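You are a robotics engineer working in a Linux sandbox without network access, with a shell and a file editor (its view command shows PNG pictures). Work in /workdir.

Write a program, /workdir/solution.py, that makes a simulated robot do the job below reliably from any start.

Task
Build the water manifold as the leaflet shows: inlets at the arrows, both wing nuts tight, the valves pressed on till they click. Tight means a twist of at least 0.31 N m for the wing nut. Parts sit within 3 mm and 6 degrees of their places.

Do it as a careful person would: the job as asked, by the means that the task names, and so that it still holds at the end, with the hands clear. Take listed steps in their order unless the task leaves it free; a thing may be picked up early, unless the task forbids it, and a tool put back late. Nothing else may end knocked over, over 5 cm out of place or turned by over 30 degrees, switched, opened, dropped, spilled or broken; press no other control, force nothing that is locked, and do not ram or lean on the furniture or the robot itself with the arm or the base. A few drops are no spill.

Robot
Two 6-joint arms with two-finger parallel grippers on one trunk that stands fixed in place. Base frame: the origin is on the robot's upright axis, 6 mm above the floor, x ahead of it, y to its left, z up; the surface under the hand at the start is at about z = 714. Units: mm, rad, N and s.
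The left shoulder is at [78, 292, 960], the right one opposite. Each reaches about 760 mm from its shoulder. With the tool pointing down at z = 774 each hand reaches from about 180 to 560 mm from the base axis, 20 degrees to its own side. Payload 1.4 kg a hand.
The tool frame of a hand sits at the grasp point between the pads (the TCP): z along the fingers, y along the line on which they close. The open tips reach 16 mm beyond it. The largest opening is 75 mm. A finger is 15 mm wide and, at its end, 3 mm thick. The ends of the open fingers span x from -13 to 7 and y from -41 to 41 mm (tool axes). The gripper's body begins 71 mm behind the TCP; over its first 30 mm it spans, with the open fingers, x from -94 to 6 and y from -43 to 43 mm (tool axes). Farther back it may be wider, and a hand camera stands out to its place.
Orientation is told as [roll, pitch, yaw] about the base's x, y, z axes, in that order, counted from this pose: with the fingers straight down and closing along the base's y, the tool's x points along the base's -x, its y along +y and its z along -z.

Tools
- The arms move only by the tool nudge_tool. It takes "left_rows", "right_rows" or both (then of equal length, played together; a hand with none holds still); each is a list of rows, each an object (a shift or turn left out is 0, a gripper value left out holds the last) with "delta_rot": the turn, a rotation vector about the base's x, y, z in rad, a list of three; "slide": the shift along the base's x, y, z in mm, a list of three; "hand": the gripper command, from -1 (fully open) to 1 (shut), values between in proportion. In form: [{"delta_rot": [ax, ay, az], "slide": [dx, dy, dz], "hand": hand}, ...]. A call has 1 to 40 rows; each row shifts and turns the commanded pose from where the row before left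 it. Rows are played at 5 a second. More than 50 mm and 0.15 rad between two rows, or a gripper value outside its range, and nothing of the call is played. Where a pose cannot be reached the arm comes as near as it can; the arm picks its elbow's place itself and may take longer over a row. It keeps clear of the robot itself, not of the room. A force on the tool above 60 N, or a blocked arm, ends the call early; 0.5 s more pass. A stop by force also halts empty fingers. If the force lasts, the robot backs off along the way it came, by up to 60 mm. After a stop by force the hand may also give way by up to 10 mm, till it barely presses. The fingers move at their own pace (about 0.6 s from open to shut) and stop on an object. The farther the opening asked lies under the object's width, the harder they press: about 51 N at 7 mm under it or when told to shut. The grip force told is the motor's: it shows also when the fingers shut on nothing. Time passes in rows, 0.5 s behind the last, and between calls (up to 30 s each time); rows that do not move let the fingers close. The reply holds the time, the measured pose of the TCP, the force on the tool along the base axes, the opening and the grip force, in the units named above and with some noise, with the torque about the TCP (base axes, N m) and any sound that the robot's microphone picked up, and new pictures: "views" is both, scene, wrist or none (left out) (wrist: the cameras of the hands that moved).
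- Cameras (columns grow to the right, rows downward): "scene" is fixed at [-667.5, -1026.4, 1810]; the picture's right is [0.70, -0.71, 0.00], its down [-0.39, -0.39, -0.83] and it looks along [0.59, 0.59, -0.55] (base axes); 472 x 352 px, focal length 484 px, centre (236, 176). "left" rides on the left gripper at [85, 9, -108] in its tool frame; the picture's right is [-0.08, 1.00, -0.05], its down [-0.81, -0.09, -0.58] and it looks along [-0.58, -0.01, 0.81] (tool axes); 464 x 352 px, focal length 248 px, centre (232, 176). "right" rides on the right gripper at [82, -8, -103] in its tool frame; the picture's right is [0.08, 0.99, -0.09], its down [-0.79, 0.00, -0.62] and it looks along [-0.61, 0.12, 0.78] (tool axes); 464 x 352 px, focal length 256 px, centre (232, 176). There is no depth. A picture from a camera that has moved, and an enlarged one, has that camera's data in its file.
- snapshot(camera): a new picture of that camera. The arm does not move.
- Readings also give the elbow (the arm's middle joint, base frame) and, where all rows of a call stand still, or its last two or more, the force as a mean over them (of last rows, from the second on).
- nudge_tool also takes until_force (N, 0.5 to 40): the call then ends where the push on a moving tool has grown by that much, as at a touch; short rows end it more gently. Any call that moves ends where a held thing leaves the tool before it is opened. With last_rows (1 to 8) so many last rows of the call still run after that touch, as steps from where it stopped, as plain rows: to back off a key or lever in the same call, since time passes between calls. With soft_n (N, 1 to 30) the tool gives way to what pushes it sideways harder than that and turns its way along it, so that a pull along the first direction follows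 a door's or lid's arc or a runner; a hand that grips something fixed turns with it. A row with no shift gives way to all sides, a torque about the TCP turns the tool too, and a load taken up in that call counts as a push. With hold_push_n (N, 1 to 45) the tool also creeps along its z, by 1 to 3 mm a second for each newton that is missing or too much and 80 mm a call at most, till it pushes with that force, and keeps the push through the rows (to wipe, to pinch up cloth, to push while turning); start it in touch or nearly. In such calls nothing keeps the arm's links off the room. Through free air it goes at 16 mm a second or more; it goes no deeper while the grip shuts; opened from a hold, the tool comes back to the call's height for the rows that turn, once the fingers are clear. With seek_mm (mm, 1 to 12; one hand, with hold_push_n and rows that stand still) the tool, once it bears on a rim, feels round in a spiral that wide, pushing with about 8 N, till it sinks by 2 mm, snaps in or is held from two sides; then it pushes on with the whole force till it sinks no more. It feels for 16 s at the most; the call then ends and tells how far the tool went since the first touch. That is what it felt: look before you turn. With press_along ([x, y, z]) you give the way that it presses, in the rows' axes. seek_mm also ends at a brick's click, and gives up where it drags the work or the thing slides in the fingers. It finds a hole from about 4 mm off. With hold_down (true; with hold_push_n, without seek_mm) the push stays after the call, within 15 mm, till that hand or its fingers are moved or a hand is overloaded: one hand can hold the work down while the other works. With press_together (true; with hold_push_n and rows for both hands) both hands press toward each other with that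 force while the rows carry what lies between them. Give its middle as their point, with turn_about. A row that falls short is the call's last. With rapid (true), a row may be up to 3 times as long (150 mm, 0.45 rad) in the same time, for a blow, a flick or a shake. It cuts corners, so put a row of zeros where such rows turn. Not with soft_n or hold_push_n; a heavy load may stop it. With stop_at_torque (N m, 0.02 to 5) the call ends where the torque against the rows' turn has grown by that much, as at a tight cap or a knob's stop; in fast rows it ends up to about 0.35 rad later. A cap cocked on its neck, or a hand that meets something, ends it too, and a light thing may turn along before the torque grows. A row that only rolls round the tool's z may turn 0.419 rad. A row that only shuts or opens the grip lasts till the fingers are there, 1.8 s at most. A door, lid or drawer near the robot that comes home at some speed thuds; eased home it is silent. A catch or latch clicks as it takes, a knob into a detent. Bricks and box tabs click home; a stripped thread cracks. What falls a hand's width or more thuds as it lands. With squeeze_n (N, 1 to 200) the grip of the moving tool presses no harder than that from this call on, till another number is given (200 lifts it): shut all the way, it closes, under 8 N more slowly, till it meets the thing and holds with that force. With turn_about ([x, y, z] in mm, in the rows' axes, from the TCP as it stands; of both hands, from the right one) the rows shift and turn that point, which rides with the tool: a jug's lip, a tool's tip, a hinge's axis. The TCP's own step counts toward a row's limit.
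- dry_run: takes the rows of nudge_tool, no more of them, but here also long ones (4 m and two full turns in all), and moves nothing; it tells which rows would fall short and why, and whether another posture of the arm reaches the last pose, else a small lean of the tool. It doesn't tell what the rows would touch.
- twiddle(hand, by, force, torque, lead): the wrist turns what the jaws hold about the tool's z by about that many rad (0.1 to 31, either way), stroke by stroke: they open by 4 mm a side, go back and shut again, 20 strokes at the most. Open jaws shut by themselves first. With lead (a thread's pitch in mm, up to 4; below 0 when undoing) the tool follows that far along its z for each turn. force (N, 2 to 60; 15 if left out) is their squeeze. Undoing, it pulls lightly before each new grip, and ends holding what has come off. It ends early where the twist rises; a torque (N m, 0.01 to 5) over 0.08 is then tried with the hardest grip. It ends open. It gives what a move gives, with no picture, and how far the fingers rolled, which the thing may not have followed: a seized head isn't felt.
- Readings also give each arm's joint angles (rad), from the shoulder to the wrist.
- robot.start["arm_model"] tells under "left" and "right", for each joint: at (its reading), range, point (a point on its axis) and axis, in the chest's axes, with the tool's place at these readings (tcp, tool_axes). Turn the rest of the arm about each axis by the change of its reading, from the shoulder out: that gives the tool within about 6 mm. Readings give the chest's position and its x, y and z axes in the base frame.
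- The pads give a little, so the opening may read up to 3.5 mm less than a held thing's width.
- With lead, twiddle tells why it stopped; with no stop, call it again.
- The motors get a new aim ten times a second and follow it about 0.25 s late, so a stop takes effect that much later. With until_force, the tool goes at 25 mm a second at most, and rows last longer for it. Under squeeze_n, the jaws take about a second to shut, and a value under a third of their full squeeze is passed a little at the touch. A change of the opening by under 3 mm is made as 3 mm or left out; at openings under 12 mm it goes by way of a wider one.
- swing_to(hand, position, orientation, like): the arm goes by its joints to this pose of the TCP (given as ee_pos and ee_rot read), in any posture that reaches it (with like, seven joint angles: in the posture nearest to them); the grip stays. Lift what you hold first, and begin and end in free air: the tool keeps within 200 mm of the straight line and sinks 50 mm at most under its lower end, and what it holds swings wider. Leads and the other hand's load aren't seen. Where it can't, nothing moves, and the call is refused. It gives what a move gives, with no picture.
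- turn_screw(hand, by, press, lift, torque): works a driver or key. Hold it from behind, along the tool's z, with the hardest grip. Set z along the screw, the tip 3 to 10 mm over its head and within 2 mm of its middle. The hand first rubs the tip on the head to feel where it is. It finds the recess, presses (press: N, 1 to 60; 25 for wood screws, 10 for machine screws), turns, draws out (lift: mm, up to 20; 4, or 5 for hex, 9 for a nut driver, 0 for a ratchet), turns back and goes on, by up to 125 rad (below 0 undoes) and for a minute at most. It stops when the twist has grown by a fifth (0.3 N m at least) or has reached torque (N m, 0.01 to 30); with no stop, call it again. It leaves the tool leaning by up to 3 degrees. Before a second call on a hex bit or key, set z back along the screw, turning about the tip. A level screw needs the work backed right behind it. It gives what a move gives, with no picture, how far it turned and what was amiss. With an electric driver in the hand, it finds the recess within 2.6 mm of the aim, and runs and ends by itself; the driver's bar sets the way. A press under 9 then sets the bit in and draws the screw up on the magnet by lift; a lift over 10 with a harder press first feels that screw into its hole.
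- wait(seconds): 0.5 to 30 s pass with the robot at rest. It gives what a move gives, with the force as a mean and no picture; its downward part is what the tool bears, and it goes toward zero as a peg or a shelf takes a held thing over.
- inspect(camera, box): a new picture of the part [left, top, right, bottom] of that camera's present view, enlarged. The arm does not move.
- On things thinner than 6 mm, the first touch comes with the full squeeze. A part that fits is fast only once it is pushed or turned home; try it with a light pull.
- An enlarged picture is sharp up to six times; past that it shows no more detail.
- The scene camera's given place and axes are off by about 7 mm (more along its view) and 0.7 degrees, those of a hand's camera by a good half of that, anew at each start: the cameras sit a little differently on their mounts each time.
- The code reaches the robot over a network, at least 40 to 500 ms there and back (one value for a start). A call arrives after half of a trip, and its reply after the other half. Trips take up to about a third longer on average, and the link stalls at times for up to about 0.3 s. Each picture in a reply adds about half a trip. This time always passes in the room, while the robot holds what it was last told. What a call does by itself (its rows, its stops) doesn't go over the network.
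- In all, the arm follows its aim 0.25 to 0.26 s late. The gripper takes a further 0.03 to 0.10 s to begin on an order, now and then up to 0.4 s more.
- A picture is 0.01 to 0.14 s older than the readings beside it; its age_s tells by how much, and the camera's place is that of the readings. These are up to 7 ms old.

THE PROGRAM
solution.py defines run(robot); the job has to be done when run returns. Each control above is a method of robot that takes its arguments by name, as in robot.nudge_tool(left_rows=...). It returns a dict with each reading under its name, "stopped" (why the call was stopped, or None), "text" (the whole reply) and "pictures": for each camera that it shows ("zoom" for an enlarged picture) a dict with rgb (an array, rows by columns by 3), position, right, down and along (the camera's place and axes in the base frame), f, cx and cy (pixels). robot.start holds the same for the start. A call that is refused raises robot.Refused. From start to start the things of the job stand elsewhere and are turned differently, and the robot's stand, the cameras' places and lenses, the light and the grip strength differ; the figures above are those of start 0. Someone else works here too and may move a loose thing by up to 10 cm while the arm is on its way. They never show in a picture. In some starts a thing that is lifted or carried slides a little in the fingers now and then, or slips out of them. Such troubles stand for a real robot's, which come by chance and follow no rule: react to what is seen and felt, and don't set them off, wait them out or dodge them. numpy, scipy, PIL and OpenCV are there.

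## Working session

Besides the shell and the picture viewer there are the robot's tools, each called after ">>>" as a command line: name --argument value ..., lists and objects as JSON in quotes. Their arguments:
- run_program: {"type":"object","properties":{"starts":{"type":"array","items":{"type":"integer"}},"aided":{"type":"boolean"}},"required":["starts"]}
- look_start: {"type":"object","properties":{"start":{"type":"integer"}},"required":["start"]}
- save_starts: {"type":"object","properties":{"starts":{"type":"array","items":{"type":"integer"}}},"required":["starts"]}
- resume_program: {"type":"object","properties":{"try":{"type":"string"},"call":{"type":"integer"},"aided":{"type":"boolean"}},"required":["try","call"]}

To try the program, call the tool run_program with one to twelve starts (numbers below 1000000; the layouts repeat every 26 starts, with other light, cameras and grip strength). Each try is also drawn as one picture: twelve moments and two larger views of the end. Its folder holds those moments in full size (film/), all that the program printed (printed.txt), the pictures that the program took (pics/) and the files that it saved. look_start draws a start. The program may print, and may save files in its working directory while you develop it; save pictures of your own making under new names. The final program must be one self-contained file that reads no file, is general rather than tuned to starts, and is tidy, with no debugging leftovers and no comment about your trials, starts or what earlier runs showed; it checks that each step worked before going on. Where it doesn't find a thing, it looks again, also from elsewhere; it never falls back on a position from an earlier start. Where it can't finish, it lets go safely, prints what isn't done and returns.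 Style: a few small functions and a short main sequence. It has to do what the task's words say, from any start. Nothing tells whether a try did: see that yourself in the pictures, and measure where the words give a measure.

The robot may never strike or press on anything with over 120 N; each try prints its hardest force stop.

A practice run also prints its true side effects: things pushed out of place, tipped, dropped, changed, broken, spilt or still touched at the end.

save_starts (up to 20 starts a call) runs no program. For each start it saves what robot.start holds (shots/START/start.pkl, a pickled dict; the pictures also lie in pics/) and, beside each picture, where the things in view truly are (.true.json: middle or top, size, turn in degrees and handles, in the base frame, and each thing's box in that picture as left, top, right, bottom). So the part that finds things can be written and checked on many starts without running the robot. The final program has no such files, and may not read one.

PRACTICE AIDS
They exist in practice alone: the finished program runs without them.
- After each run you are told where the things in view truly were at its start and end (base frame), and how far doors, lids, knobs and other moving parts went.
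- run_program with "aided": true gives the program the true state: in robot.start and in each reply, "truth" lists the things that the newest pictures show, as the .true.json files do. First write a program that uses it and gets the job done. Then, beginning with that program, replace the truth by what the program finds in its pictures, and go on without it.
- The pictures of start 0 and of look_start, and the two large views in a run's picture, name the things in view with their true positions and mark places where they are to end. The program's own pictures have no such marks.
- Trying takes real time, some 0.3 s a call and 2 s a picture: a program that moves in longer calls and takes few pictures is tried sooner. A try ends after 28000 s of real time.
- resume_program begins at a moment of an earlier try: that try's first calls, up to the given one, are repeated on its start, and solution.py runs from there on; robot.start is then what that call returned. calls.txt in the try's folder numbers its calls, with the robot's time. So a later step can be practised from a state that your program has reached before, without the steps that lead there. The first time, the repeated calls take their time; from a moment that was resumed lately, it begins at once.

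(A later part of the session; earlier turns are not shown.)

```bash
cd /workdir && ls && wc -l src/* && cat mk.sh && cat src/a_geom.py src/b_kit.py
```

```text
__pycache__
dev
j.py
mk.sh
mo.py
mo2.py
mont.py
mp.py
n.sh
old
pics
resume.txt
runs
s.py
shots
solution.py
src
start0
truth.py
v.sh
  130 src/a_geom.py
  195 src/b_kit.py
  131 src/c_fit.py
  204 src/d_arm.py
  147 src/e_see.py
  143 src/f_plan.py
  153 src/g_job.py
  426 src/h_move.py
   10 src/x_cal.py
   58 src/x_dbg.py
   17 src/x_dither.py
   17 src/x_dry.py
   31 src/x_full.py
   34 src/x_pics.py
   19 src/x_pulse.py
    7 src/x_res.py
   31 src/x_survey.py
   17 src/x_t1.py
   12 src/x_t2.py
   13 src/x_t3.py
    7 src/x_t4.py
 1802 total
#!/bin/bash
# usage: mk.sh extra parts...  -> solution.py
cd /workdir/src; cat [a-w]_*.py "$@" > /workdir/solution.py; python3 -m py_compile /workdir/solution.py
import contextlib
import functools
import itertools

import cv2
import numpy as np
from scipy.spatial import ConvexHull
from scipy.spatial.transform import Rotation

X, Y, Z = np.eye(3)
rad = np.radians


class Trouble(Exception):
    """The job can't be carried on."""


class Slipped(Exception):
    """The part has left the fingers."""


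# ---------------------------------------------------------------- poses (4 x 4 matrices, mm)

def unit(v):
    return v / np.maximum(np.linalg.norm(v, axis=-1, keepdims=True), 1e-12)


def heading(v):
    return np.degrees(np.arctan2(v[1], v[0]))


def pose(position=(0, 0, 0), turn=(0, 0, 0)):
    """A pose from a position and a rotation (vector or matrix)."""
    T, turn = np.eye(4), np.asarray(turn, float)
    T[:3, :3] = turn if turn.ndim == 2 else cv2.Rodrigues(turn)[0]
    T[:3, 3] = position
    return T


def spin(axis, degrees):
    return pose(turn=axis * rad(degrees))


def inv(T):
    return pose(-T[:3, 3] @ T[:3, :3], T[:3, :3].T)


def carry(T, points):
    return np.asarray(points, float) @ T[:3, :3].T + T[:3, 3]


def moved(T, step):
    """T shifted by step[:3] and turned about its own origin by step[3:], in the outer axes."""
    return pose(T[:3, 3] + step[:3], pose(turn=step[3:])[:3, :3] @ T[:3, :3])


def between(A, B):
    """The step that moves A to B."""
    return np.r_[B[:3, 3] - A[:3, 3], Rotation.from_matrix(B[:3, :3] @ A[:3, :3].T).as_rotvec()]


def gap(A, B):
    """Distance (mm) and angle (degrees) between two poses."""
    step = between(A, B)
    return np.linalg.norm(step[:3]), np.degrees(np.linalg.norm(step[3:]))


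# ---------------------------------------------------------------- shapes made of convex solids

def box(x, y, z):
    return np.array(list(itertools.product(x, y, z)), float)


def lathe(profile, x=0, y=0, sides=24):
    """Corners of an upright round solid; profile lists (radius, z)."""
    a = (np.arange(sides) + 0.5) * 2 * np.pi / sides
    return np.vstack([np.c_[x + r * np.cos(a), y + r * np.sin(a), np.full(sides, z)] for r, z in profile])


def both(value):
    return -value, value


class Shape:
    """Convex solids, each a (material, corners) pair, with points strung along their edges."""

    def __init__(self, solids, spacing):
        self.solids, self.corners, samples = [], [corners for _, corners in solids], []
        for material, corners in solids:
            hull = ConvexHull(corners)
            planes = hull.equations[np.unique(hull.equations.round(4) + 0.0, axis=0, return_index=True)[1]]
            middle = (corners.min(0) + corners.max(0)) / 2
            self.solids.append((material, planes, middle, np.linalg.norm(corners - middle, axis=1).max()))
            for face, k in itertools.product(range(len(hull.simplices)), range(3)):
                other = hull.neighbors[face, k]
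                n1, n2 = hull.equations[face, :3], hull.equations[other, :3]
                if other > face and n1 @ n2 < 0.9999:
                    a, b = corners[np.delete(hull.simplices[face], k)]
                    count = int(np.linalg.norm(b - a) / spacing) + 1
                    samples += [np.r_[a + (b - a) * (i + 0.5) / count, unit(b - a), n1, n2] for i in range(count)]
        self.points, self.tangents, self.face1, self.face2 = np.split(np.array(samples), 4, axis=1)

    def hit(self, T, eye, rays):
        """Distance and material of the first solid on each unit ray from eye; steel may mirror what lies under it."""
        eye, rays = carry(inv(T), eye), rays @ T[:3, :3]
        depth, found = np.full(len(rays), np.inf), np.zeros(len(rays), int)
        for material, planes, middle, radius in self.solids:
            offset = middle - eye
            near = np.flatnonzero(offset @ offset - (rays @ offset) ** 2 < radius ** 2)
            slope = rays[near] @ planes[:, :3].T + 1e-12
            t = -(planes[:, :3] @ eye + planes[:, 3]) / slope
            entry = np.where(slope < 0, t, 0)
            enter, leave = entry.max(1), np.where(slope > 0, t, np.inf).min(1)
            first = (enter < leave) & (enter < depth[near])
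            near = near[first]
            depth[near], found[near] = enter[first], material
            if material == STEEL:
                normals = planes[entry[first].argmax(1), :3]
                mirrored = rays[near] - 2 * np.vecdot(rays[near], normals)[:, None] * normals
                found[near[mirrored @ T[2, :3] < 0]] = MIRROR
        return depth, found

    def clearance(self, T, points):
        """Distance of each point from the shape, below zero inside; underrated beyond edges."""
        points = carry(inv(T), points)
        out = np.full(len(points), 30.0)
        for _, planes, middle, radius in self.solids:
            near = np.flatnonzero(((points - middle) ** 2).sum(1) < (radius + 30) ** 2)
            out[near] = np.minimum(out[near], (points[near] @ planes[:, :3].T + planes[:, 3]).max(1))
        return out
# ---------------------------------------------------------------- the kit
# The job's frame has its origin under the middle of the backboard, x towards the HOT label, y towards the arrows.

WOOD, WHITE, BLACK, STEEL, RED, BLUE, BRASS, COPPER, VAGUE, FINGER, GREY, BORE, MIRROR, FAR_STEEL = range(14)
TONE_AXES = np.array([(1 / 3, 1 / 3, 1 / 3), (1.5, -1.5, 0), (-0.75, -0.75, 1.5)])    # light, red, blue
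TONES = np.array([(0, 0, 0), (0.6, -0.3, 0.6), (-0.8, -0.3, 0.6), (0, -0.3, 0.6), (-0.4, 1.2, 0.1), (-0.3, -0.9, 1.5),
                  (-0.1, 0, -0.6), (0, 0.4, -0.2), (0, 0, 0), (-0.6, -0.3, 0.6), (0.1, -0.3, 0.6), (-0.9, -0.3, 0.6),
                  (np.nan,) * 3, (np.nan,) * 3])
TABLE, BAR_SEAT, STRAP_SEAT, NUT_SEAT, VALVE_SEAT, THREAD_START, STUD_TOP = -15.0, 22.8, 48.8, 58.8, 58.5, 65.0, 69.8
BAR_X, BRACKET_Y, STUB_Y, TABLE_EDGE = {RED: 42.0, BLUE: -42.0}, 95.2, 45.0, -200.0
DOWN = np.diag([-1.0, 1, -1])
WING_SPAN, WING_WIDTH, HUB, BAR_WIDTH = 36, 10, 14.8, 30
WING_HEIGHT = {90: 7.4, 119: 4.7}    # how high the wing tips are when a nut lies tipped over by so many degrees
SQUEEZE = 12    # N; a harder grip would shoot a nut that is held by its wing tips out of the fingers
PLAY = 8    # how much wider than a part the jaws open round it


def along_x(corners):
    return corners[:, [2, 0, 1]]


def beam(x, half_width, z, chamfer):
    low, high = z
    return np.vstack([box(x, both(half_width), (low + chamfer, high - chamfer)), box(x, both(half_width - chamfer), z)])


def backboard():
    solids = [(WOOD, box(both(130), both(360), (-0.1, 0))), (VAGUE, box(both(89.6), both(149.4), (0, 15))),
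              (WHITE, box(both(89.8), both(149.6), (15, 16)))]
    for s, colour in ((-1, BLUE), (1, RED)):
        x, y = BAR_X[colour], s * BRACKET_Y
        span = (y - 12, y + 12)
        solids += [(colour, box((s * 70, s * 86.1), both(75.2), (15, 16.05))),
                   (colour, np.vstack([box((x,), (127,), (15, 16.05)), box((x - 11.2, x + 11.2), (147.2,), (15, 16.05))])),
                   (BLACK, box(both(68), span, (16, 26.8))),
                   (BLACK, np.vstack([box(both(30.5), span, (16, 45)), box(both(27.5), (y - 9, y + 9), (48,))])),
                   (GREY, lathe([(3.05, 47), (3.05, STUD_TOP - 0.6), (2.45, STUD_TOP)], 0, y, 16))]
        for u in both(1):
            solids += [(GREY, lathe([(4.1, 15), (4.1, 16.3)], u * 78.1, s * 138.1, 8)),
                       (BLACK, box((u * 53.9, u * 68), span, (16, 47.6)))]
            solids += [(BLACK, box((u * 57.1, u * 68), (y + k * 8.55, y + k * 12), (46.6, 56.6))) for k in both(1)]
    return Shape(solids, 4)


def bar(colour):
    solids = [(colour, beam(both(18.1), 15.05, (-0.05, 30.05), 1.8)),
              (BRASS, along_x(lathe([(10.5, -112.2), (10.5, -118.5)], 0, 15, 6))),
              (colour, along_x(lathe([(13, 112.2), (13, 118)], 0, 15))),
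              (BRASS, along_x(lathe([(10.5, 118), (10.5, 135)], 0, 15)))]
    for s in both(1):
        body = np.vstack([beam((s * 18.1, s * 80.2), 15, (0, 30), 1.8), box((s * 82,), both(13.2), (1.8, 28.2))])
        solids += [(BRASS, body), (BRASS, beam((s * 82, s * 112.2), 11, (4, 26), 1.4)),
                   (BRASS, lathe([(12, 30), (12, 32)], s * STUB_Y)),
                   (COPPER, lathe([(6.1, 32), (6.1, 45.4), (4.5, 47)], s * STUB_Y)),
                   (BORE, lathe([(3.7, 46), (3.7, 47.05)], s * STUB_Y))]
    return Shape(solids, 2.5)


def strap():
    return Shape([(STEEL, box(both(68), both(7.95), (0, 10))), (WOOD, lathe([(3.75, 9), (3.75, 10.05)]))], 2)


def wing_nut():
    wing = [(5.7, 9), (10.7, 18.7), (15.7, 18.8), (17.9, 12), (14.8, 4.9), (6, 1)]
    return Shape([(STEEL, lathe([(7.35, 0.1), (7.35, 8.85)])), (MIRROR, lathe([(3.5, 0), (3.5, 9)]))]
                 + [(STEEL, np.array([(s * r, y, z) for r, z in wing for y in both(1.85)])) for s in both(1)], 1)


def valve(colour):
    handle = np.vstack([beam((17.3, 20.8), 4.3, (17.4, 42.7), 1), box((16.3, 21.8), both(3.3), (18.4, 41.7))])
    return Shape([(BRASS, lathe([(10.35, 0), (10.8, 0.45), (10.8, 40)])), (BORE, lathe([(6.2, -0.05), (6.2, 1)])),
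                  (colour, lathe([(11.9, 40), (11.9, 53), (10.9, 54)])), (BORE, lathe([(6.4, 53), (6.4, 54.05)])),
                  (BRASS, along_x(lathe([(3.75, 5), (3.75, 16.3)], 0, 28, 12))), (colour, handle)], 1.5)


def gripper(opening, material=VAGUE, margin=1.5):
    """The fingers and the body behind them in the tool's frame, grown by a margin."""
    solids = [(VAGUE, box((-96, 10), both(75), (-43, -100)))]
    for s in both(1):
        tip, middle, root = (box((x - margin, 5.6 + margin), (s * (opening / 2 + 0.3 - margin), s * (opening / 2 + y + margin)), (z,))
                             for x, y, z in ((-5.6, 2.7, 16 + margin), (-27, 7.8, -12), (-60, 22, -45)))
        solids += [(material, np.vstack([tip, middle])), (material, np.vstack([middle, root]))]
    return Shape(solids, 2 if material == FINGER else 50)


def fixtures():
    """The job board with its cleats, guides, rails and pegs."""
    solids = [box(both(130), both(360), (TABLE, 0))]
    for s, u in itertools.product(both(1), both(1)):
        solids += [box((u * 40, u * 102), (s * 100, s * 162), (0, 10)), box((u * 55, u * 80), (s * 184, s * 226), (0, 10)),
                   box((42 + u * 38, 48 + u * 38), (s * 244, s * 280), (0, 8)), lathe([(5, 0), (5, 10)], 70 + u * 35, s * 320, 8),
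                   lathe([(2.5, 0), (2.5, 10)], -35, s * 320, 8)]
    return Shape([(WOOD, corners) for corners in solids], 100)


def leaflet():
    """The sheet on its stand, in strips, from the middle of its lower edge."""
    return Shape([(WHITE, carry(spin(Y, -60), box((s, s + 11), both(210), (-0.5, 0)))) for s in range(0, 297, 11)], 12)


def leaning(yaw, lean):
    """The tool's turn when it points down, leans forward by lean and faces yaw (degrees)."""
    return spin(Z, yaw) @ spin(Y, -lean) @ pose(turn=DOWN)


def pinches(width, places, yaws, leans, depths):
    """Grasps across a width, as (tool pose, width, cost); the fingertips go a depth past the place."""
    return [(pose(place) @ leaning(yaw, lean) @ pose((depth / 3 - 0.5, 0, depth - 16)), width, 0.5 * i + 0.4 * k)
            for i, place in enumerate(places) for yaw in yaws for lean in leans for k, depth in enumerate(depths)]


def end_pinches(width, middle, rolls, depth):
    """Grasps of a lying part by its two ends."""
    return [(pose(middle * Z) @ spin(Z, roll) @ spin(X, -90) @ tool, width, 2)
            for roll in rolls for tool, _, _ in pinches(width, [(0, 0, 0)], (0, 180), (0,), (depth,))]


def wing_pinches():
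    """Grasps of a lying wing nut by both wing tips or else across one wing, with the fingertips down on the table."""
    grasps = []
    for side, yaw, lean, pitch in itertools.product((0, 180), (90, 270), range(-35, 41, 5), WING_HEIGHT):
        touch = np.interp(lean, (-35, -20, 0, 20, 40), (-6, -4, 0, 2.5, 4.5))
        low = max((x - touch) * np.sin(rad(lean)) for x in both(5.6))
        tool = pose((0, 0, low + 0.2 - WING_HEIGHT[pitch])) @ leaning(yaw, lean) @ pose((-touch, 0, -16))
        lying, cost = pose(12 * Z) @ spin(Z, side) @ spin(X, -pitch), max(lean - 10, 0) / 25 + (pitch > 90)
        grasps.append((lying @ tool, WING_SPAN, cost))
        if lean in (0, 15, 30):
            grasps += [(lying @ pose((s * 13.2, -3, 0)) @ spin(Z, s * 25) @ tool, WING_WIDTH, cost + 2) for s in both(1)]
    return grasps


class Part:
    """A loose part: the colour and point by which it is spotted, and how it may lie, be held and be put down.

    share is how much of its outline must show for the part to count as found; rests lists stances, each with a tilt
    from which the part falls into it; slant is how far the hand may well lean while it fits the part; rolls are the
    turns about its own axis that it may make unseen.
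    """

    def __init__(self, name, shape, weight, colour, mark, share, stances, grasps, rests=((0, 0),), slant=25, rolls=(0,)):
        self.name, self.shape, self.weight, self.colour, self.mark = name, shape, weight, colour, np.array(mark, float)
        self.stances = [pose((0, 0, -carry(S, shape.points - mark)[:, 2].min())) @ S @ pose(-self.mark) for S in stances]
        low, high = shape.points.min(0), shape.points.max(0)
        self.middle, self.size = (low + high) / 2, np.linalg.norm(high - low)
        free = [g for g in grasps if shape.clearance(inv(g[0]), hand_points(g[1] + PLAY)).min() > 1.5]
        self.grasps, self.widths, self.costs = map(np.array, zip(*free))
        self.share, self.rests, self.slant, self.turns = share, rests, slant, [spin(Z, roll) for roll in rolls]
        self.T, self.fitted, self.astray = None, False, False


@functools.cache
def hand_points(opening):
    """Points all over the fingers, the gripper's body, the wrist and the camera, in the tool's frame."""
    points = [box(np.linspace(-97, 9, 6), np.linspace(-54, 54, 6), (-67,)), box((-97, -44, 9), (-54, 0, 54), (-100,)),
              box((62, 92, 122), (-32, 0, 32), (-90, -150)), box((-84, -4), both(38), (-150, -205))]
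    for z in (16, 11, 5, -3, -12, -22, -33, -45, -60):
        back, thick, margin = (np.interp(-z, (-16, 12, 45, 60), v) for v in ((-5.6, -27, -60, -85), (2.7, 7.8, 22, 22), (0, 1, 3, 3)))
        across = (opening / 2, opening / 2 + thick + margin)
        points += [box(np.linspace(back - margin, 5.6 + margin, 3 + int(-back / 20)), np.multiply(across, s), (z,)) for s in both(1)]
    return np.vstack(points)


def kit():
    """The ten parts, in the leaflet's order."""
    upright, any_lean, some_lean = np.eye(4), range(-130, 131, 10), range(-35, 51, 5)
    names, parts = {RED: "red", BLUE: "blue"}, []
    for colour in (RED, BLUE):
        parts.append(Part(names[colour] + " bar", bar(colour), 4, colour, (0, 0, 20), 0.62, [upright, spin(X, 90), spin(X, -90)],
                          pinches(BAR_WIDTH, [(x, 0, 15) for x in (0, 15, -15)], (0, 180), some_lean, (10, 5))
                          + end_pinches(BAR_WIDTH, 15, [side + lean for side in (0, 180) for lean in range(-40, 41, 10)], 2),
                          ((0, 0), (0, 0), (0, 35), (0, -35))))
    for _ in range(2):
        parts.append(Part("strap", strap(), 0.8, STEEL, (0, 0, 5), 0.8, [upright, spin(X, 90)],
                          pinches(16, [(x, 0, 5) for x in (0, 15, -15, 30, -30)], (0, 180), some_lean, (3.5, 2, 0.5))))
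    for _ in range(2):
        lying = [spin(X, 90) @ spin(Z, roll) for roll in (0, 18, -18)]
        parts.append(Part("wing nut", wing_nut(), 0.2, STEEL, (0, 0, 9), 0.55, [upright, *lying, spin(X, 119)],
                          pinches(HUB, [(0, 0, 5)], (0, 180), range(-20, 36, 5), (3, 1.5)) + wing_pinches(),
                          ((0, 15), (0, -15), (0, 30), (0, -30), (0, 22), (0, -22), (1, 0), (2, 0), (3, 0)),
                          slant=18, rolls=range(-45, 46, 15)))
    for colour in (RED, RED, BLUE, BLUE):
        lying = [spin(Y, -tilt) @ spin(Z, side * roll) for tilt, roll in ((88, 107), (88, 55), (65, 107), (115, 107))
                 for side in both(1)]
        parts.append(Part(names[colour] + " valve", valve(colour), 1.3, colour, (0, 0, 45), 0.7,
                          [upright, *lying, spin(Y, -88), spin(Y, 180)],
                          pinches(23.8, [(0, 0, 46), (0, 0, 51)], range(0, 360, 15), any_lean, (6,))
                          + pinches(21.6, [(0, 0, 30), (0, 0, 8)], range(0, 360, 15), (-130, -110, -90, -70, 70, 90, 110, 130), (6, 3))
                          + end_pinches(54, 27, range(0, 360, 10), 7),
                          [(stance, 0) for stance in (0, 0, 0, 0, 0, 1, 2, 3, 4, 9)], rolls=range(0, 360, 15)))
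    return parts


BOARD, FIXTURES = (backboard(), np.eye(4)), (fixtures(), np.eye(4))
```

```bash
cd /workdir && cat src/h_move.py
```

```text
# ---------------------------------------------------------------- taking and putting down

class Hold:
    """A part in a hand."""

    def __init__(self, job, arm, part, grasp, width):
        self.job, self.arm, self.part, self.grasp, self.width = job, arm, part, grasp, width

    T = property(lambda self: self.arm.tool @ inv(self.grasp))

    def check(self):
        """See where the hand is and how the part sits in it."""
        if self.arm.opening < self.width - 7:
            raise Slipped
        self.job.look(self.arm, [(self.part.shape, self.T), *self.job.placed(self.part)])
        pads = self.grasp @ pose(13 * Z)
        pivots = [pads @ spin(Y, angle) @ inv(pads) for angle in range(-24, 25, 8)]
        seen = examine(self.job, self.arm, self.part, self.T, pivots, 0.58)
        if seen is not None:
            self.grasp = inv(seen) @ self.arm.tool

    def wiggle(self):
        """Bear down lightly on the part while nudging it round and to and fro."""
        k = np.arange(1, 17)
        swell, none = np.sqrt(np.sin(np.pi * k / 17)), np.zeros(16)
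        self.arm.bear(self.arm.tool, self.T[:3, 3], np.c_[1.5 * swell * np.cos(1.26 * k), 1.5 * swell * np.sin(1.26 * k),
                                                          -np.minimum(k, 4), none, none, 300 * swell * np.sin(0.79 * k)])

    def lower(self, place, wiggles):
        """Let the part down to the place, wiggling where it catches. Returns how far above the place it stays."""
        for _ in range(10):
            before = self.T[2, 3] - place[2, 3]
            self.arm.line(raised(place, max(before - 8, -2)) @ self.grasp, 2, learn=False)
            height = self.T[2, 3] - place[2, 3]
            if height < 1.5 or (before - height < 3 and not wiggles):
                break
            if before - height < 3:
                self.wiggle()
                wiggles -= 1
        return height

    def carry_over(self, place, relief):
        """Carry the part towards a spot over the place. Tells whether it was there already."""
        above = hover(relief, place @ self.grasp, self.width)
        there = max(gap(self.arm.tool, above)) < 20
        if not there:
            self.job.travel(self.arm, self.arm.joints(above), self.part, self.grasp)
        return there

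    def put_down(self, place, rest):
        self.arm.line(raised(place, 8) @ self.grasp, 6)
        self.lower(place, 0)
        self.let_go(inv(place) @ rest)

    def open(self):
        self.part.T = self.T
        self.arm.relax()
        self.arm.set_jaws(roomy_opening(self.job.relief(self.part), self.part, self.grasp, self.width))

    def let_go(self, fall=np.eye(4)):
        """Open the jaws, rise, and see where the part has stayed."""
        job, arm, part = self.job, self.arm, self.part
        self.open()
        part.T = part.T @ fall
        if abs(arm.tool[2, 1]) > 0.2:
            arm.line(arm.tool @ pose(-25 * Z), 4)
        arm.line(hover(job.relief(part), arm.tool, 75), 8)
        arm.set_jaws(75)
        job.look(arm, job.placed())
        locate(job, arm, part)


def locate(job, arm, part):
    """Note where a close look shows the part to be. Returns the pose as seen, or None if the part is gone."""
    seen = examine(job, arm, part, part.T, part.turns)
    if seen is None:
        job.lose(part, part.T)
        take_stock(job, arm)
    else:
        part.T = grounded(part, seen)
    return seen


def roomy_opening(relief, part, grasp, width):
    """How far the jaws can well open round the part where it lies."""
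    for opening in (width + 3 * PLAY, width + 2 * PLAY):
        points = hand_points(opening)
        if relief.clearance((part.T @ grasp)[None], points, 4)[0] > -2 and part.shape.clearance(inv(grasp), points).min() > 2:
            return opening
    return width + PLAY


def hover(relief, T, opening):
    """A pose well above the tool pose T and above all that stands round it."""
    return raised(T, max(HOVER, 12 - relief.clearance(T[None], hand_points(opening), 10)[0]))


def approach(job, plan):
    """Bring a hand over the part and see it from there. Returns the arm, grasp, width and seen pose, or None."""
    part, seen = plan.part, None
    for inertia in (2, 4, 12, 36, 100):
        if part.T is None or (choice := plan.grasp(inertia)) is None:
            return None
        arm, grasp, width = choice
        opening = roomy_opening(plan.relief, part, grasp, width)
        above = hover(plan.relief, part.T @ grasp, opening)
        arm.set_jaws(opening)
        if seen is not None and max(gap(arm.tool, above)) < 12:
            return arm, grasp, width, seen
        seen = locate(job, arm, part) if job.travel(arm, arm.joints(above)) else None


def take(job, plan):
    """Pick the part up. Returns the hold, or None if that failed."""
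    part, found = plan.part, approach(job, plan)
    if found is None:
        return None
    arm, grasp, width, seen = found
    by_wings, above = width in (WING_SPAN, WING_WIDTH), hover(plan.relief, seen @ grasp, width + PLAY)
    arm.line(raised(seen @ grasp, 24), 6)
    arm.descend(raised(seen @ grasp, 4 * by_wings), 1.5)
    if by_wings:
        arm.line(raised(seen @ grasp, -3), 2, learn=False)
    job.lose(part, part.T)
    if gap(arm.tool, seen @ grasp)[0] < 7:
        arm.set_jaws(0, squeeze_n=SQUEEZE if by_wings else 200)
    reached = inv(seen) @ arm.tool
    reached[:3, 3] += grasp[:3, 1] * ((grasp - reached)[:3, 3] @ grasp[:3, 1])
    held = abs(arm.opening - width + 1) < 4
    if held:
        arm.load = part.weight
    else:
        arm.shunned.append(arm.joints(above))
        arm.set_jaws(max(width, arm.opening) + PLAY)
    arm.line(above, 8)
    return Hold(job, arm, part, reached, width) if held else None


def hindrance(part, relief, way):
    """How ill it would suit to push the part 30 mm that way: into things, next to them, or away from the robot."""
    at = np.array([carry(pose(way * length) @ part.T, part.shape.points[::5]) for length in (4, 9, 15, 22, 30)])
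    return (30 * np.mean(relief.under(at, 0) > at[..., 2] + 2) + 10 * np.mean(relief.under(at[-1], 14) > at[-1, :, 2] + 2)
            + 30 * (at[..., 0].min() < TABLE_EDGE + 20) + way[0] * max(part.T[0, 3], 20) / 20)


def best_push(job, part, seed, count=20000):
    """The arm and three tool poses of a stroke in which the shut fingertips get behind the part and push it free."""
    random, points, relief = np.random.default_rng(seed), carry(part.T, part.shape.points[::3]), job.relief(part)
    ways = np.array([spin(Z, yaw)[:3, 0] for yaw in range(0, 360, 15)])
    turns = np.array([spin(Z, side) @ spin(Y, -lean) @ leaning(yaw, 0) @ pose(-16 * Z)
                      for side in (-30, 0, 30) for lean in range(0, 51, 10) for yaw in range(-120, 121, 15)])
    index, bend, target = random.integers(24, size=count), random.integers(-3, 4, count), random.choice(points, count)
    inward, onward, offsets = ways[(index + bend) % 24], ways[index], points - target[:, None]
    lane = np.abs(np.vecdot(offsets, np.cross(Z, inward)[:, None])) < 5
    target += inward * np.where(lane & (offsets[..., 2] > -1), np.vecdot(offsets, inward[:, None]), 0).min(1)[:, None]
    tools = np.array([random.choice(turns, count)] * 3)
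    tools[..., :3, 3] += target + [-random.uniform(6, 20, (count, 1)) * inward, 2 * inward, 2 * inward + 22 * onward]
    cost = (np.array([hindrance(part, relief, way) for way in ways])[index] + np.abs(bend) / 8
            + np.abs(np.cross(onward, points.mean(0) - target)[:, 2]) / 6 + np.maximum(8 - (lane * offsets[..., 2]).max(1), 0))
    cost = cost + [sum(awkwardness(arm, ground, raised(some, -1), -PLAY) for ground, some in zip((job.relief(), relief, relief), tools)) / 2
                   for arm in job.arms]
    arm, best = np.unravel_index(cost.argmin(), cost.shape)
    if cost.min() == np.inf:
        raise Trouble(f"a {part.name} lies out of reach")
    return job.arms[arm], tools[:, best]


def dislodge(job, plan, attempt):
    """Push a part that lies too far off or too close to something, unless a closer look shows that it can be taken."""
    part, before = plan.part, carry(plan.part.T, plan.part.middle)
    arm, tools = best_push(job, part, attempt)
    job.travel(arm, arm.joints(hover(job.relief(), tools[0], 75)))
    seen = locate(job, arm, part)
    if seen is None or plan.grasp() is not None or np.linalg.norm(carry(seen, part.middle) - before) > 12:
        return
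    first, middle, last = pose(carry(seen, part.middle) - before) @ tools
    arm.set_jaws(0, squeeze_n=200)
    arm.line(raised(first, 25), 6)
    arm.descend(first, 2)
    for tool in (middle, last):
        arm.line(tool, 3, learn=False)
    arm.line(hover(plan.relief, arm.tool, 75), 8)
    arm.set_jaws(75)
    job.lose(part, arm.tool)


def deliver(plan, hold):
    """Carry the part to its seat, to a resting place or else back, and leave it there. Tells whether it went home."""
    if "valve" in hold.part.name and min(gap(hold.T, seat)[0] for seat in plan.places[:plan.seats]) < 12:
        hold.let_go()    # it withstood the pull, so it has clicked on before
        return True
    for _ in range(6):
        hold.check()
        index = plan.destination(hold.arm, hold.grasp, hold.width)
        place, above = plan.places[index], hold.arm.tool
        if not hold.carry_over(place, plan.relief):
            continue
        if index >= plan.origin:
            break
        if insert(hold, place):
            home = "valve" not in hold.part.name or (faces_right(hold, place) and press_home(hold))
            hold.let_go()
            return home and index < plan.seats
        hold.arm.line(above, 6)
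        hold.arm.shunned.append(hold.arm.q)
        plan.left[:plan.origin] = np.inf
    else:
        index = plan.origin
        hold.carry_over(plan.places[index], plan.relief)
    hold.put_down(plan.places[index], plan.rests[index])
    return False


# ---------------------------------------------------------------- fitting

TWIST = 0.6    # N m as the wrist reads it: the 0.31 asked for, the joint's friction and a good margin


def insert(hold, seat):
    """Set the part into its seat, trying a little to each side where it catches. Tells whether it went in."""
    clear, short = min(STUD_TOP + 5 - seat[2, 3], 30), 2 if hold.part.name == "wing nut" else 3.2
    for x, y in ((0, 0), (0, 0), (1.2, 0), (-1.2, 0), (0, 1.5), (0, -1.5)):
        place = pose((x, y, 0)) @ seat
        hold.arm.line(raised(place, clear + 10) @ hold.grasp, 5)
        hold.check()
        if hold.arm.leeway((place @ hold.grasp)[None])[0] < -0.12:
            break
        hold.arm.descend(raised(place, clear) @ hold.grasp, 1.2)
        if hold.lower(place, 2) < short and gap(hold.T, seat)[0] < 6:
            return True
    return False


def faces_right(hold, seat):
    """Open the jaws, which may hide the valve's handle, and grip again unless it points the wrong way."""
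    hold.open()
    seen = examine(hold.job, hold.arm, hold.part, hold.part.T, hold.part.turns)
    right = seen is None or abs(between(seat, seen)[5]) < rad(4)
    if right:
        hold.arm.set_jaws(0, squeeze_n=200)
    return right


def press_home(hold):
    """Lean on the valve and give it ever firmer pushes until it clicks. Tells whether it did.

    The pushes are short, because an arm that stands still far behind its command counts as blocked.
    """
    arm, start, point = hold.arm, hold.arm.tool, hold.T[:3, 3]

    def press(*forces, **options):
        arm.bear(start, point, np.outer(forces, (0, 0, -1, 0, 0, 0)), **options)
        return "snap" in arm.news or "click" in arm.news

    clicked = press(*range(2, 17, 2)) or any(press(*range(21, f + 1, 5), 20, 16, rapid=True) for f in range(26, 57, 5))
    return press(13, 10, 7) or clicked


def swing(arm, hub, start, end):
    """Joint angles that swing the fingertips round the pose hub, from one yaw to another, as upright as the arm can."""
    path = []
    for yaw in np.linspace(start, end, int(abs(end - start) / 6) + 2)[1:]:
        tools = np.array([hub @ spin(Y, -lean) @ leaning(yaw, 0) @ pose((0.5, 0, -16)) for lean in range(36)])
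        path.append(arm.joints(tools[np.argmax(np.minimum(arm.leeway(raised(tools, 10)), 0.02))]))
    return path


def sight_nut(job, arm, nut):
    """Note how high the nut stands on its stud, and how it is turned."""
    job.look(arm, job.placed(nut))
    foot, others = nut.T[:3, 3], [(gripper(arm.opening), arm.tool), BOARD, *job.placed(nut)]
    view = arm.picture(foot + 9 * Z, 70).shrunk(2, foot)
    guesses = [slide(view, nut.shape, pose(foot) @ spin(Z, yaw), 8, others) for yaw in range(0, 180, 6)]
    fits = [fit([view], nut.shape, T, others, (2, 0.05), (3, 2, 2))[:2] for T, _ in sorted(guesses, key=lambda g: -g[1])[:4]]
    seen = max(fits, key=lambda f: f[1])[0]
    nut.T = pose((*foot[:2], np.clip(seen[2, 3], NUT_SEAT, THREAD_START + 2))) @ spin(Z, heading(seen[:3, 0]))


def stroke(arm, hub, yaw, twist):
    """Grip the nut's hub at that yaw, bear down lightly and turn it on, in short steps once it drags.

    Returns the yaw and the twist reached; the twist is None if the fingers found no hold.
    """
    arm.drive(swing(arm, raised(hub, 10), 90, yaw))
    arm.set_jaws(HUB + 2 * PLAY)
    if arm.descend(arm.base @ tool_at(swing(arm, hub, yaw, yaw)[0]), 2):
        arm.set_jaws(0, squeeze_n=200)
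        arm.load = -4
    with contextlib.suppress(Slipped):
        while abs(arm.opening - HUB) < 4:
            start, yaw = yaw, max(yaw - (45 if twist < 0.25 else 12), -90)
            arm.drive(swing(arm, raised(hub, -1), start, yaw), learn=False)
            twist = arm.torque[2]
            if yaw == -90 or twist >= TWIST:
                return yaw, twist
    return yaw, None


def on_stud(part):
    return part.name == "wing nut" and gap(part.T, pose((0, np.sign(part.T[1, 3]) * BRACKET_Y, THREAD_START - 2)))[0] < 8


def tighten(job, nut):
    """Turn the nut down, half a turn at a time, until it is on the strap and twice in a row bears the twist."""
    nut.T = pose((0, np.sign(nut.T[1, 3]) * BRACKET_Y, nut.T[2, 3]))
    middle = np.r_[nut.T[:2, 3], NUT_SEAT + 5]
    arm = min(job.arms, key=lambda arm: np.linalg.norm(arm.base[:3, 3] - middle))
    hub, twists, misses = pose(middle) @ spin(Z, heading(middle - arm.base[:3, 3])), [0], 0
    job.travel(arm, swing(arm, raised(hub, 30), 90, 90)[0])
    arm.set_jaws(52)
    for _ in range(30):
        sight_nut(job, arm, nut)
        hub[2, 3] = max(middle[2], nut.T[2, 3] + 1)
        yaw, twist = stroke(arm, hub, (heading(nut.T[:3, 0] @ hub[:3, :3]) + 60) % 180 - 72, twists[-1])
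        twists, misses = (twists, misses + 1) if twist is None else ([*twists, twist], 0)
        arm.relax()
        arm.set_jaws(52)
        tight = min(twists[-2:]) >= TWIST and nut.T[2, 3] < NUT_SEAT + 4
        if tight or misses == 3 or min(twists[-5:]) >= TWIST:
            break
        arm.drive(swing(arm, raised(hub, 10), yaw, 90))
    arm.line(raised(arm.tool, 30), 8)
    if misses == 3:
        locate(job, arm, nut)
    elif not tight:
        raise Trouble("a wing nut does not screw down")
    return tight


def seats(job, part):
    """The poses in which the part may be fitted and that are still free."""
    if "bar" in part.name:
        poses = [pose((BAR_X[part.colour], 0, BAR_SEAT)) @ spin(Z, 90)]
    elif "valve" in part.name:
        poses = [pose((BAR_X[part.colour], y, VALVE_SEAT)) @ spin(Z, 180) for y in both(STUB_Y)]
    else:
        z, step = (STRAP_SEAT, 180) if part.name == "strap" else (THREAD_START, 15)
        poses = [pose((0, y, z)) @ spin(Z, yaw) for y in both(BRACKET_Y) for yaw in range(0, 360, step)]
    taken = [other.T[1, 3] > 0 for other in job.parts if other.fitted and other.name == part.name]
    return [T for T in poses if (T[1, 3] > 0) not in taken]


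def stopovers(job, part):
    """The first bar may change hands in the other one's seat."""
    return [] if any(other.fitted for other in job.parts) else [pose((-BAR_X[part.colour], 0, BAR_SEAT)) @ spin(Z, 90)]


def advance(job, part, plan, attempt):
    """Make one move of the plan. Tells whether the part is now fitted and seen to sit in its place."""
    if on_stud(part):
        return tighten(job, part)
    if plan.grasp() is None:
        dislodge(job, plan, attempt)
        return False
    hold = take(job, plan)
    if hold is None or not deliver(plan, hold) or part.T is None:
        return False
    if part.name == "wing nut":
        return on_stud(part) and tighten(job, part)
    for seat in plan.places[:plan.seats]:
        if np.less(gap(part.T, seat), (4.5, 10)).all():
            part.T = seat
            return True
    return False


def install(job, name):
    """Fit the handiest loose part of that name."""
    loose = [part for part in job.parts if part.name == name and not part.fitted]
    for move in range(16):
        survey(job, lambda: any(part.T is not None for part in loose))
        plans = [Plan(job.arms, part, job.relief(part), seats(job, part), stopovers(job, part), 200 + 30 * move)
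                 for part in loose if part.T is not None]
        if not plans:
            raise Trouble(f"a {name} was not found")
        plan = min(plans, key=lambda plan: 0 if on_stud(plan.part) else plan.cost())
        try:
            plan.part.fitted = advance(job, plan.part, plan, move)
        except Slipped:
            job.lose(plan.part, job.busy.tool)
            job.busy.set_jaws(job.busy.opening + 2 * PLAY)
            job.busy.line(raised(job.busy.tool, 30), 10)
        job.busy.set_jaws(75)
        if plan.part.fitted:
            return
    raise Trouble(f"a {name} could not be fitted")


# ---------------------------------------------------------------- the job

def get_bearings(job):
    """Find the backboard with both cameras, then the leaflet and the parts."""
    left, right = job.arms
    for arm in job.arms:
        arm.move(parked(arm))
    find_board(left)
    find_leaflet(job, left)
    left.move(parked(left))
    find_board(right)
    job.busy, looks = right, itertools.count()
    survey(job, lambda: next(looks) == len(LOOKOUTS) or len(job.placed()) == len(job.parts))


def build(job):
    for name in [part.name for part in job.parts if not part.fitted]:
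        install(job, name)


def withdraw(job):
    """Open the hand that worked last and draw it back from the work."""
    if job.busy is not None:
        job.busy.set_jaws(75)
        job.travel(job.busy, parked(job.busy))


def run(robot):
    job = Job(robot)
    try:
        get_bearings(job)
        build(job)
        print("The manifold is built: both wing nuts are tight and all four valves have clicked.")
    except (Trouble, robot.Refused) as trouble:
        print(f"Stopped: {trouble}. Not fitted:", ", ".join(part.name for part in job.parts if not part.fitted))
    withdraw(job)
```

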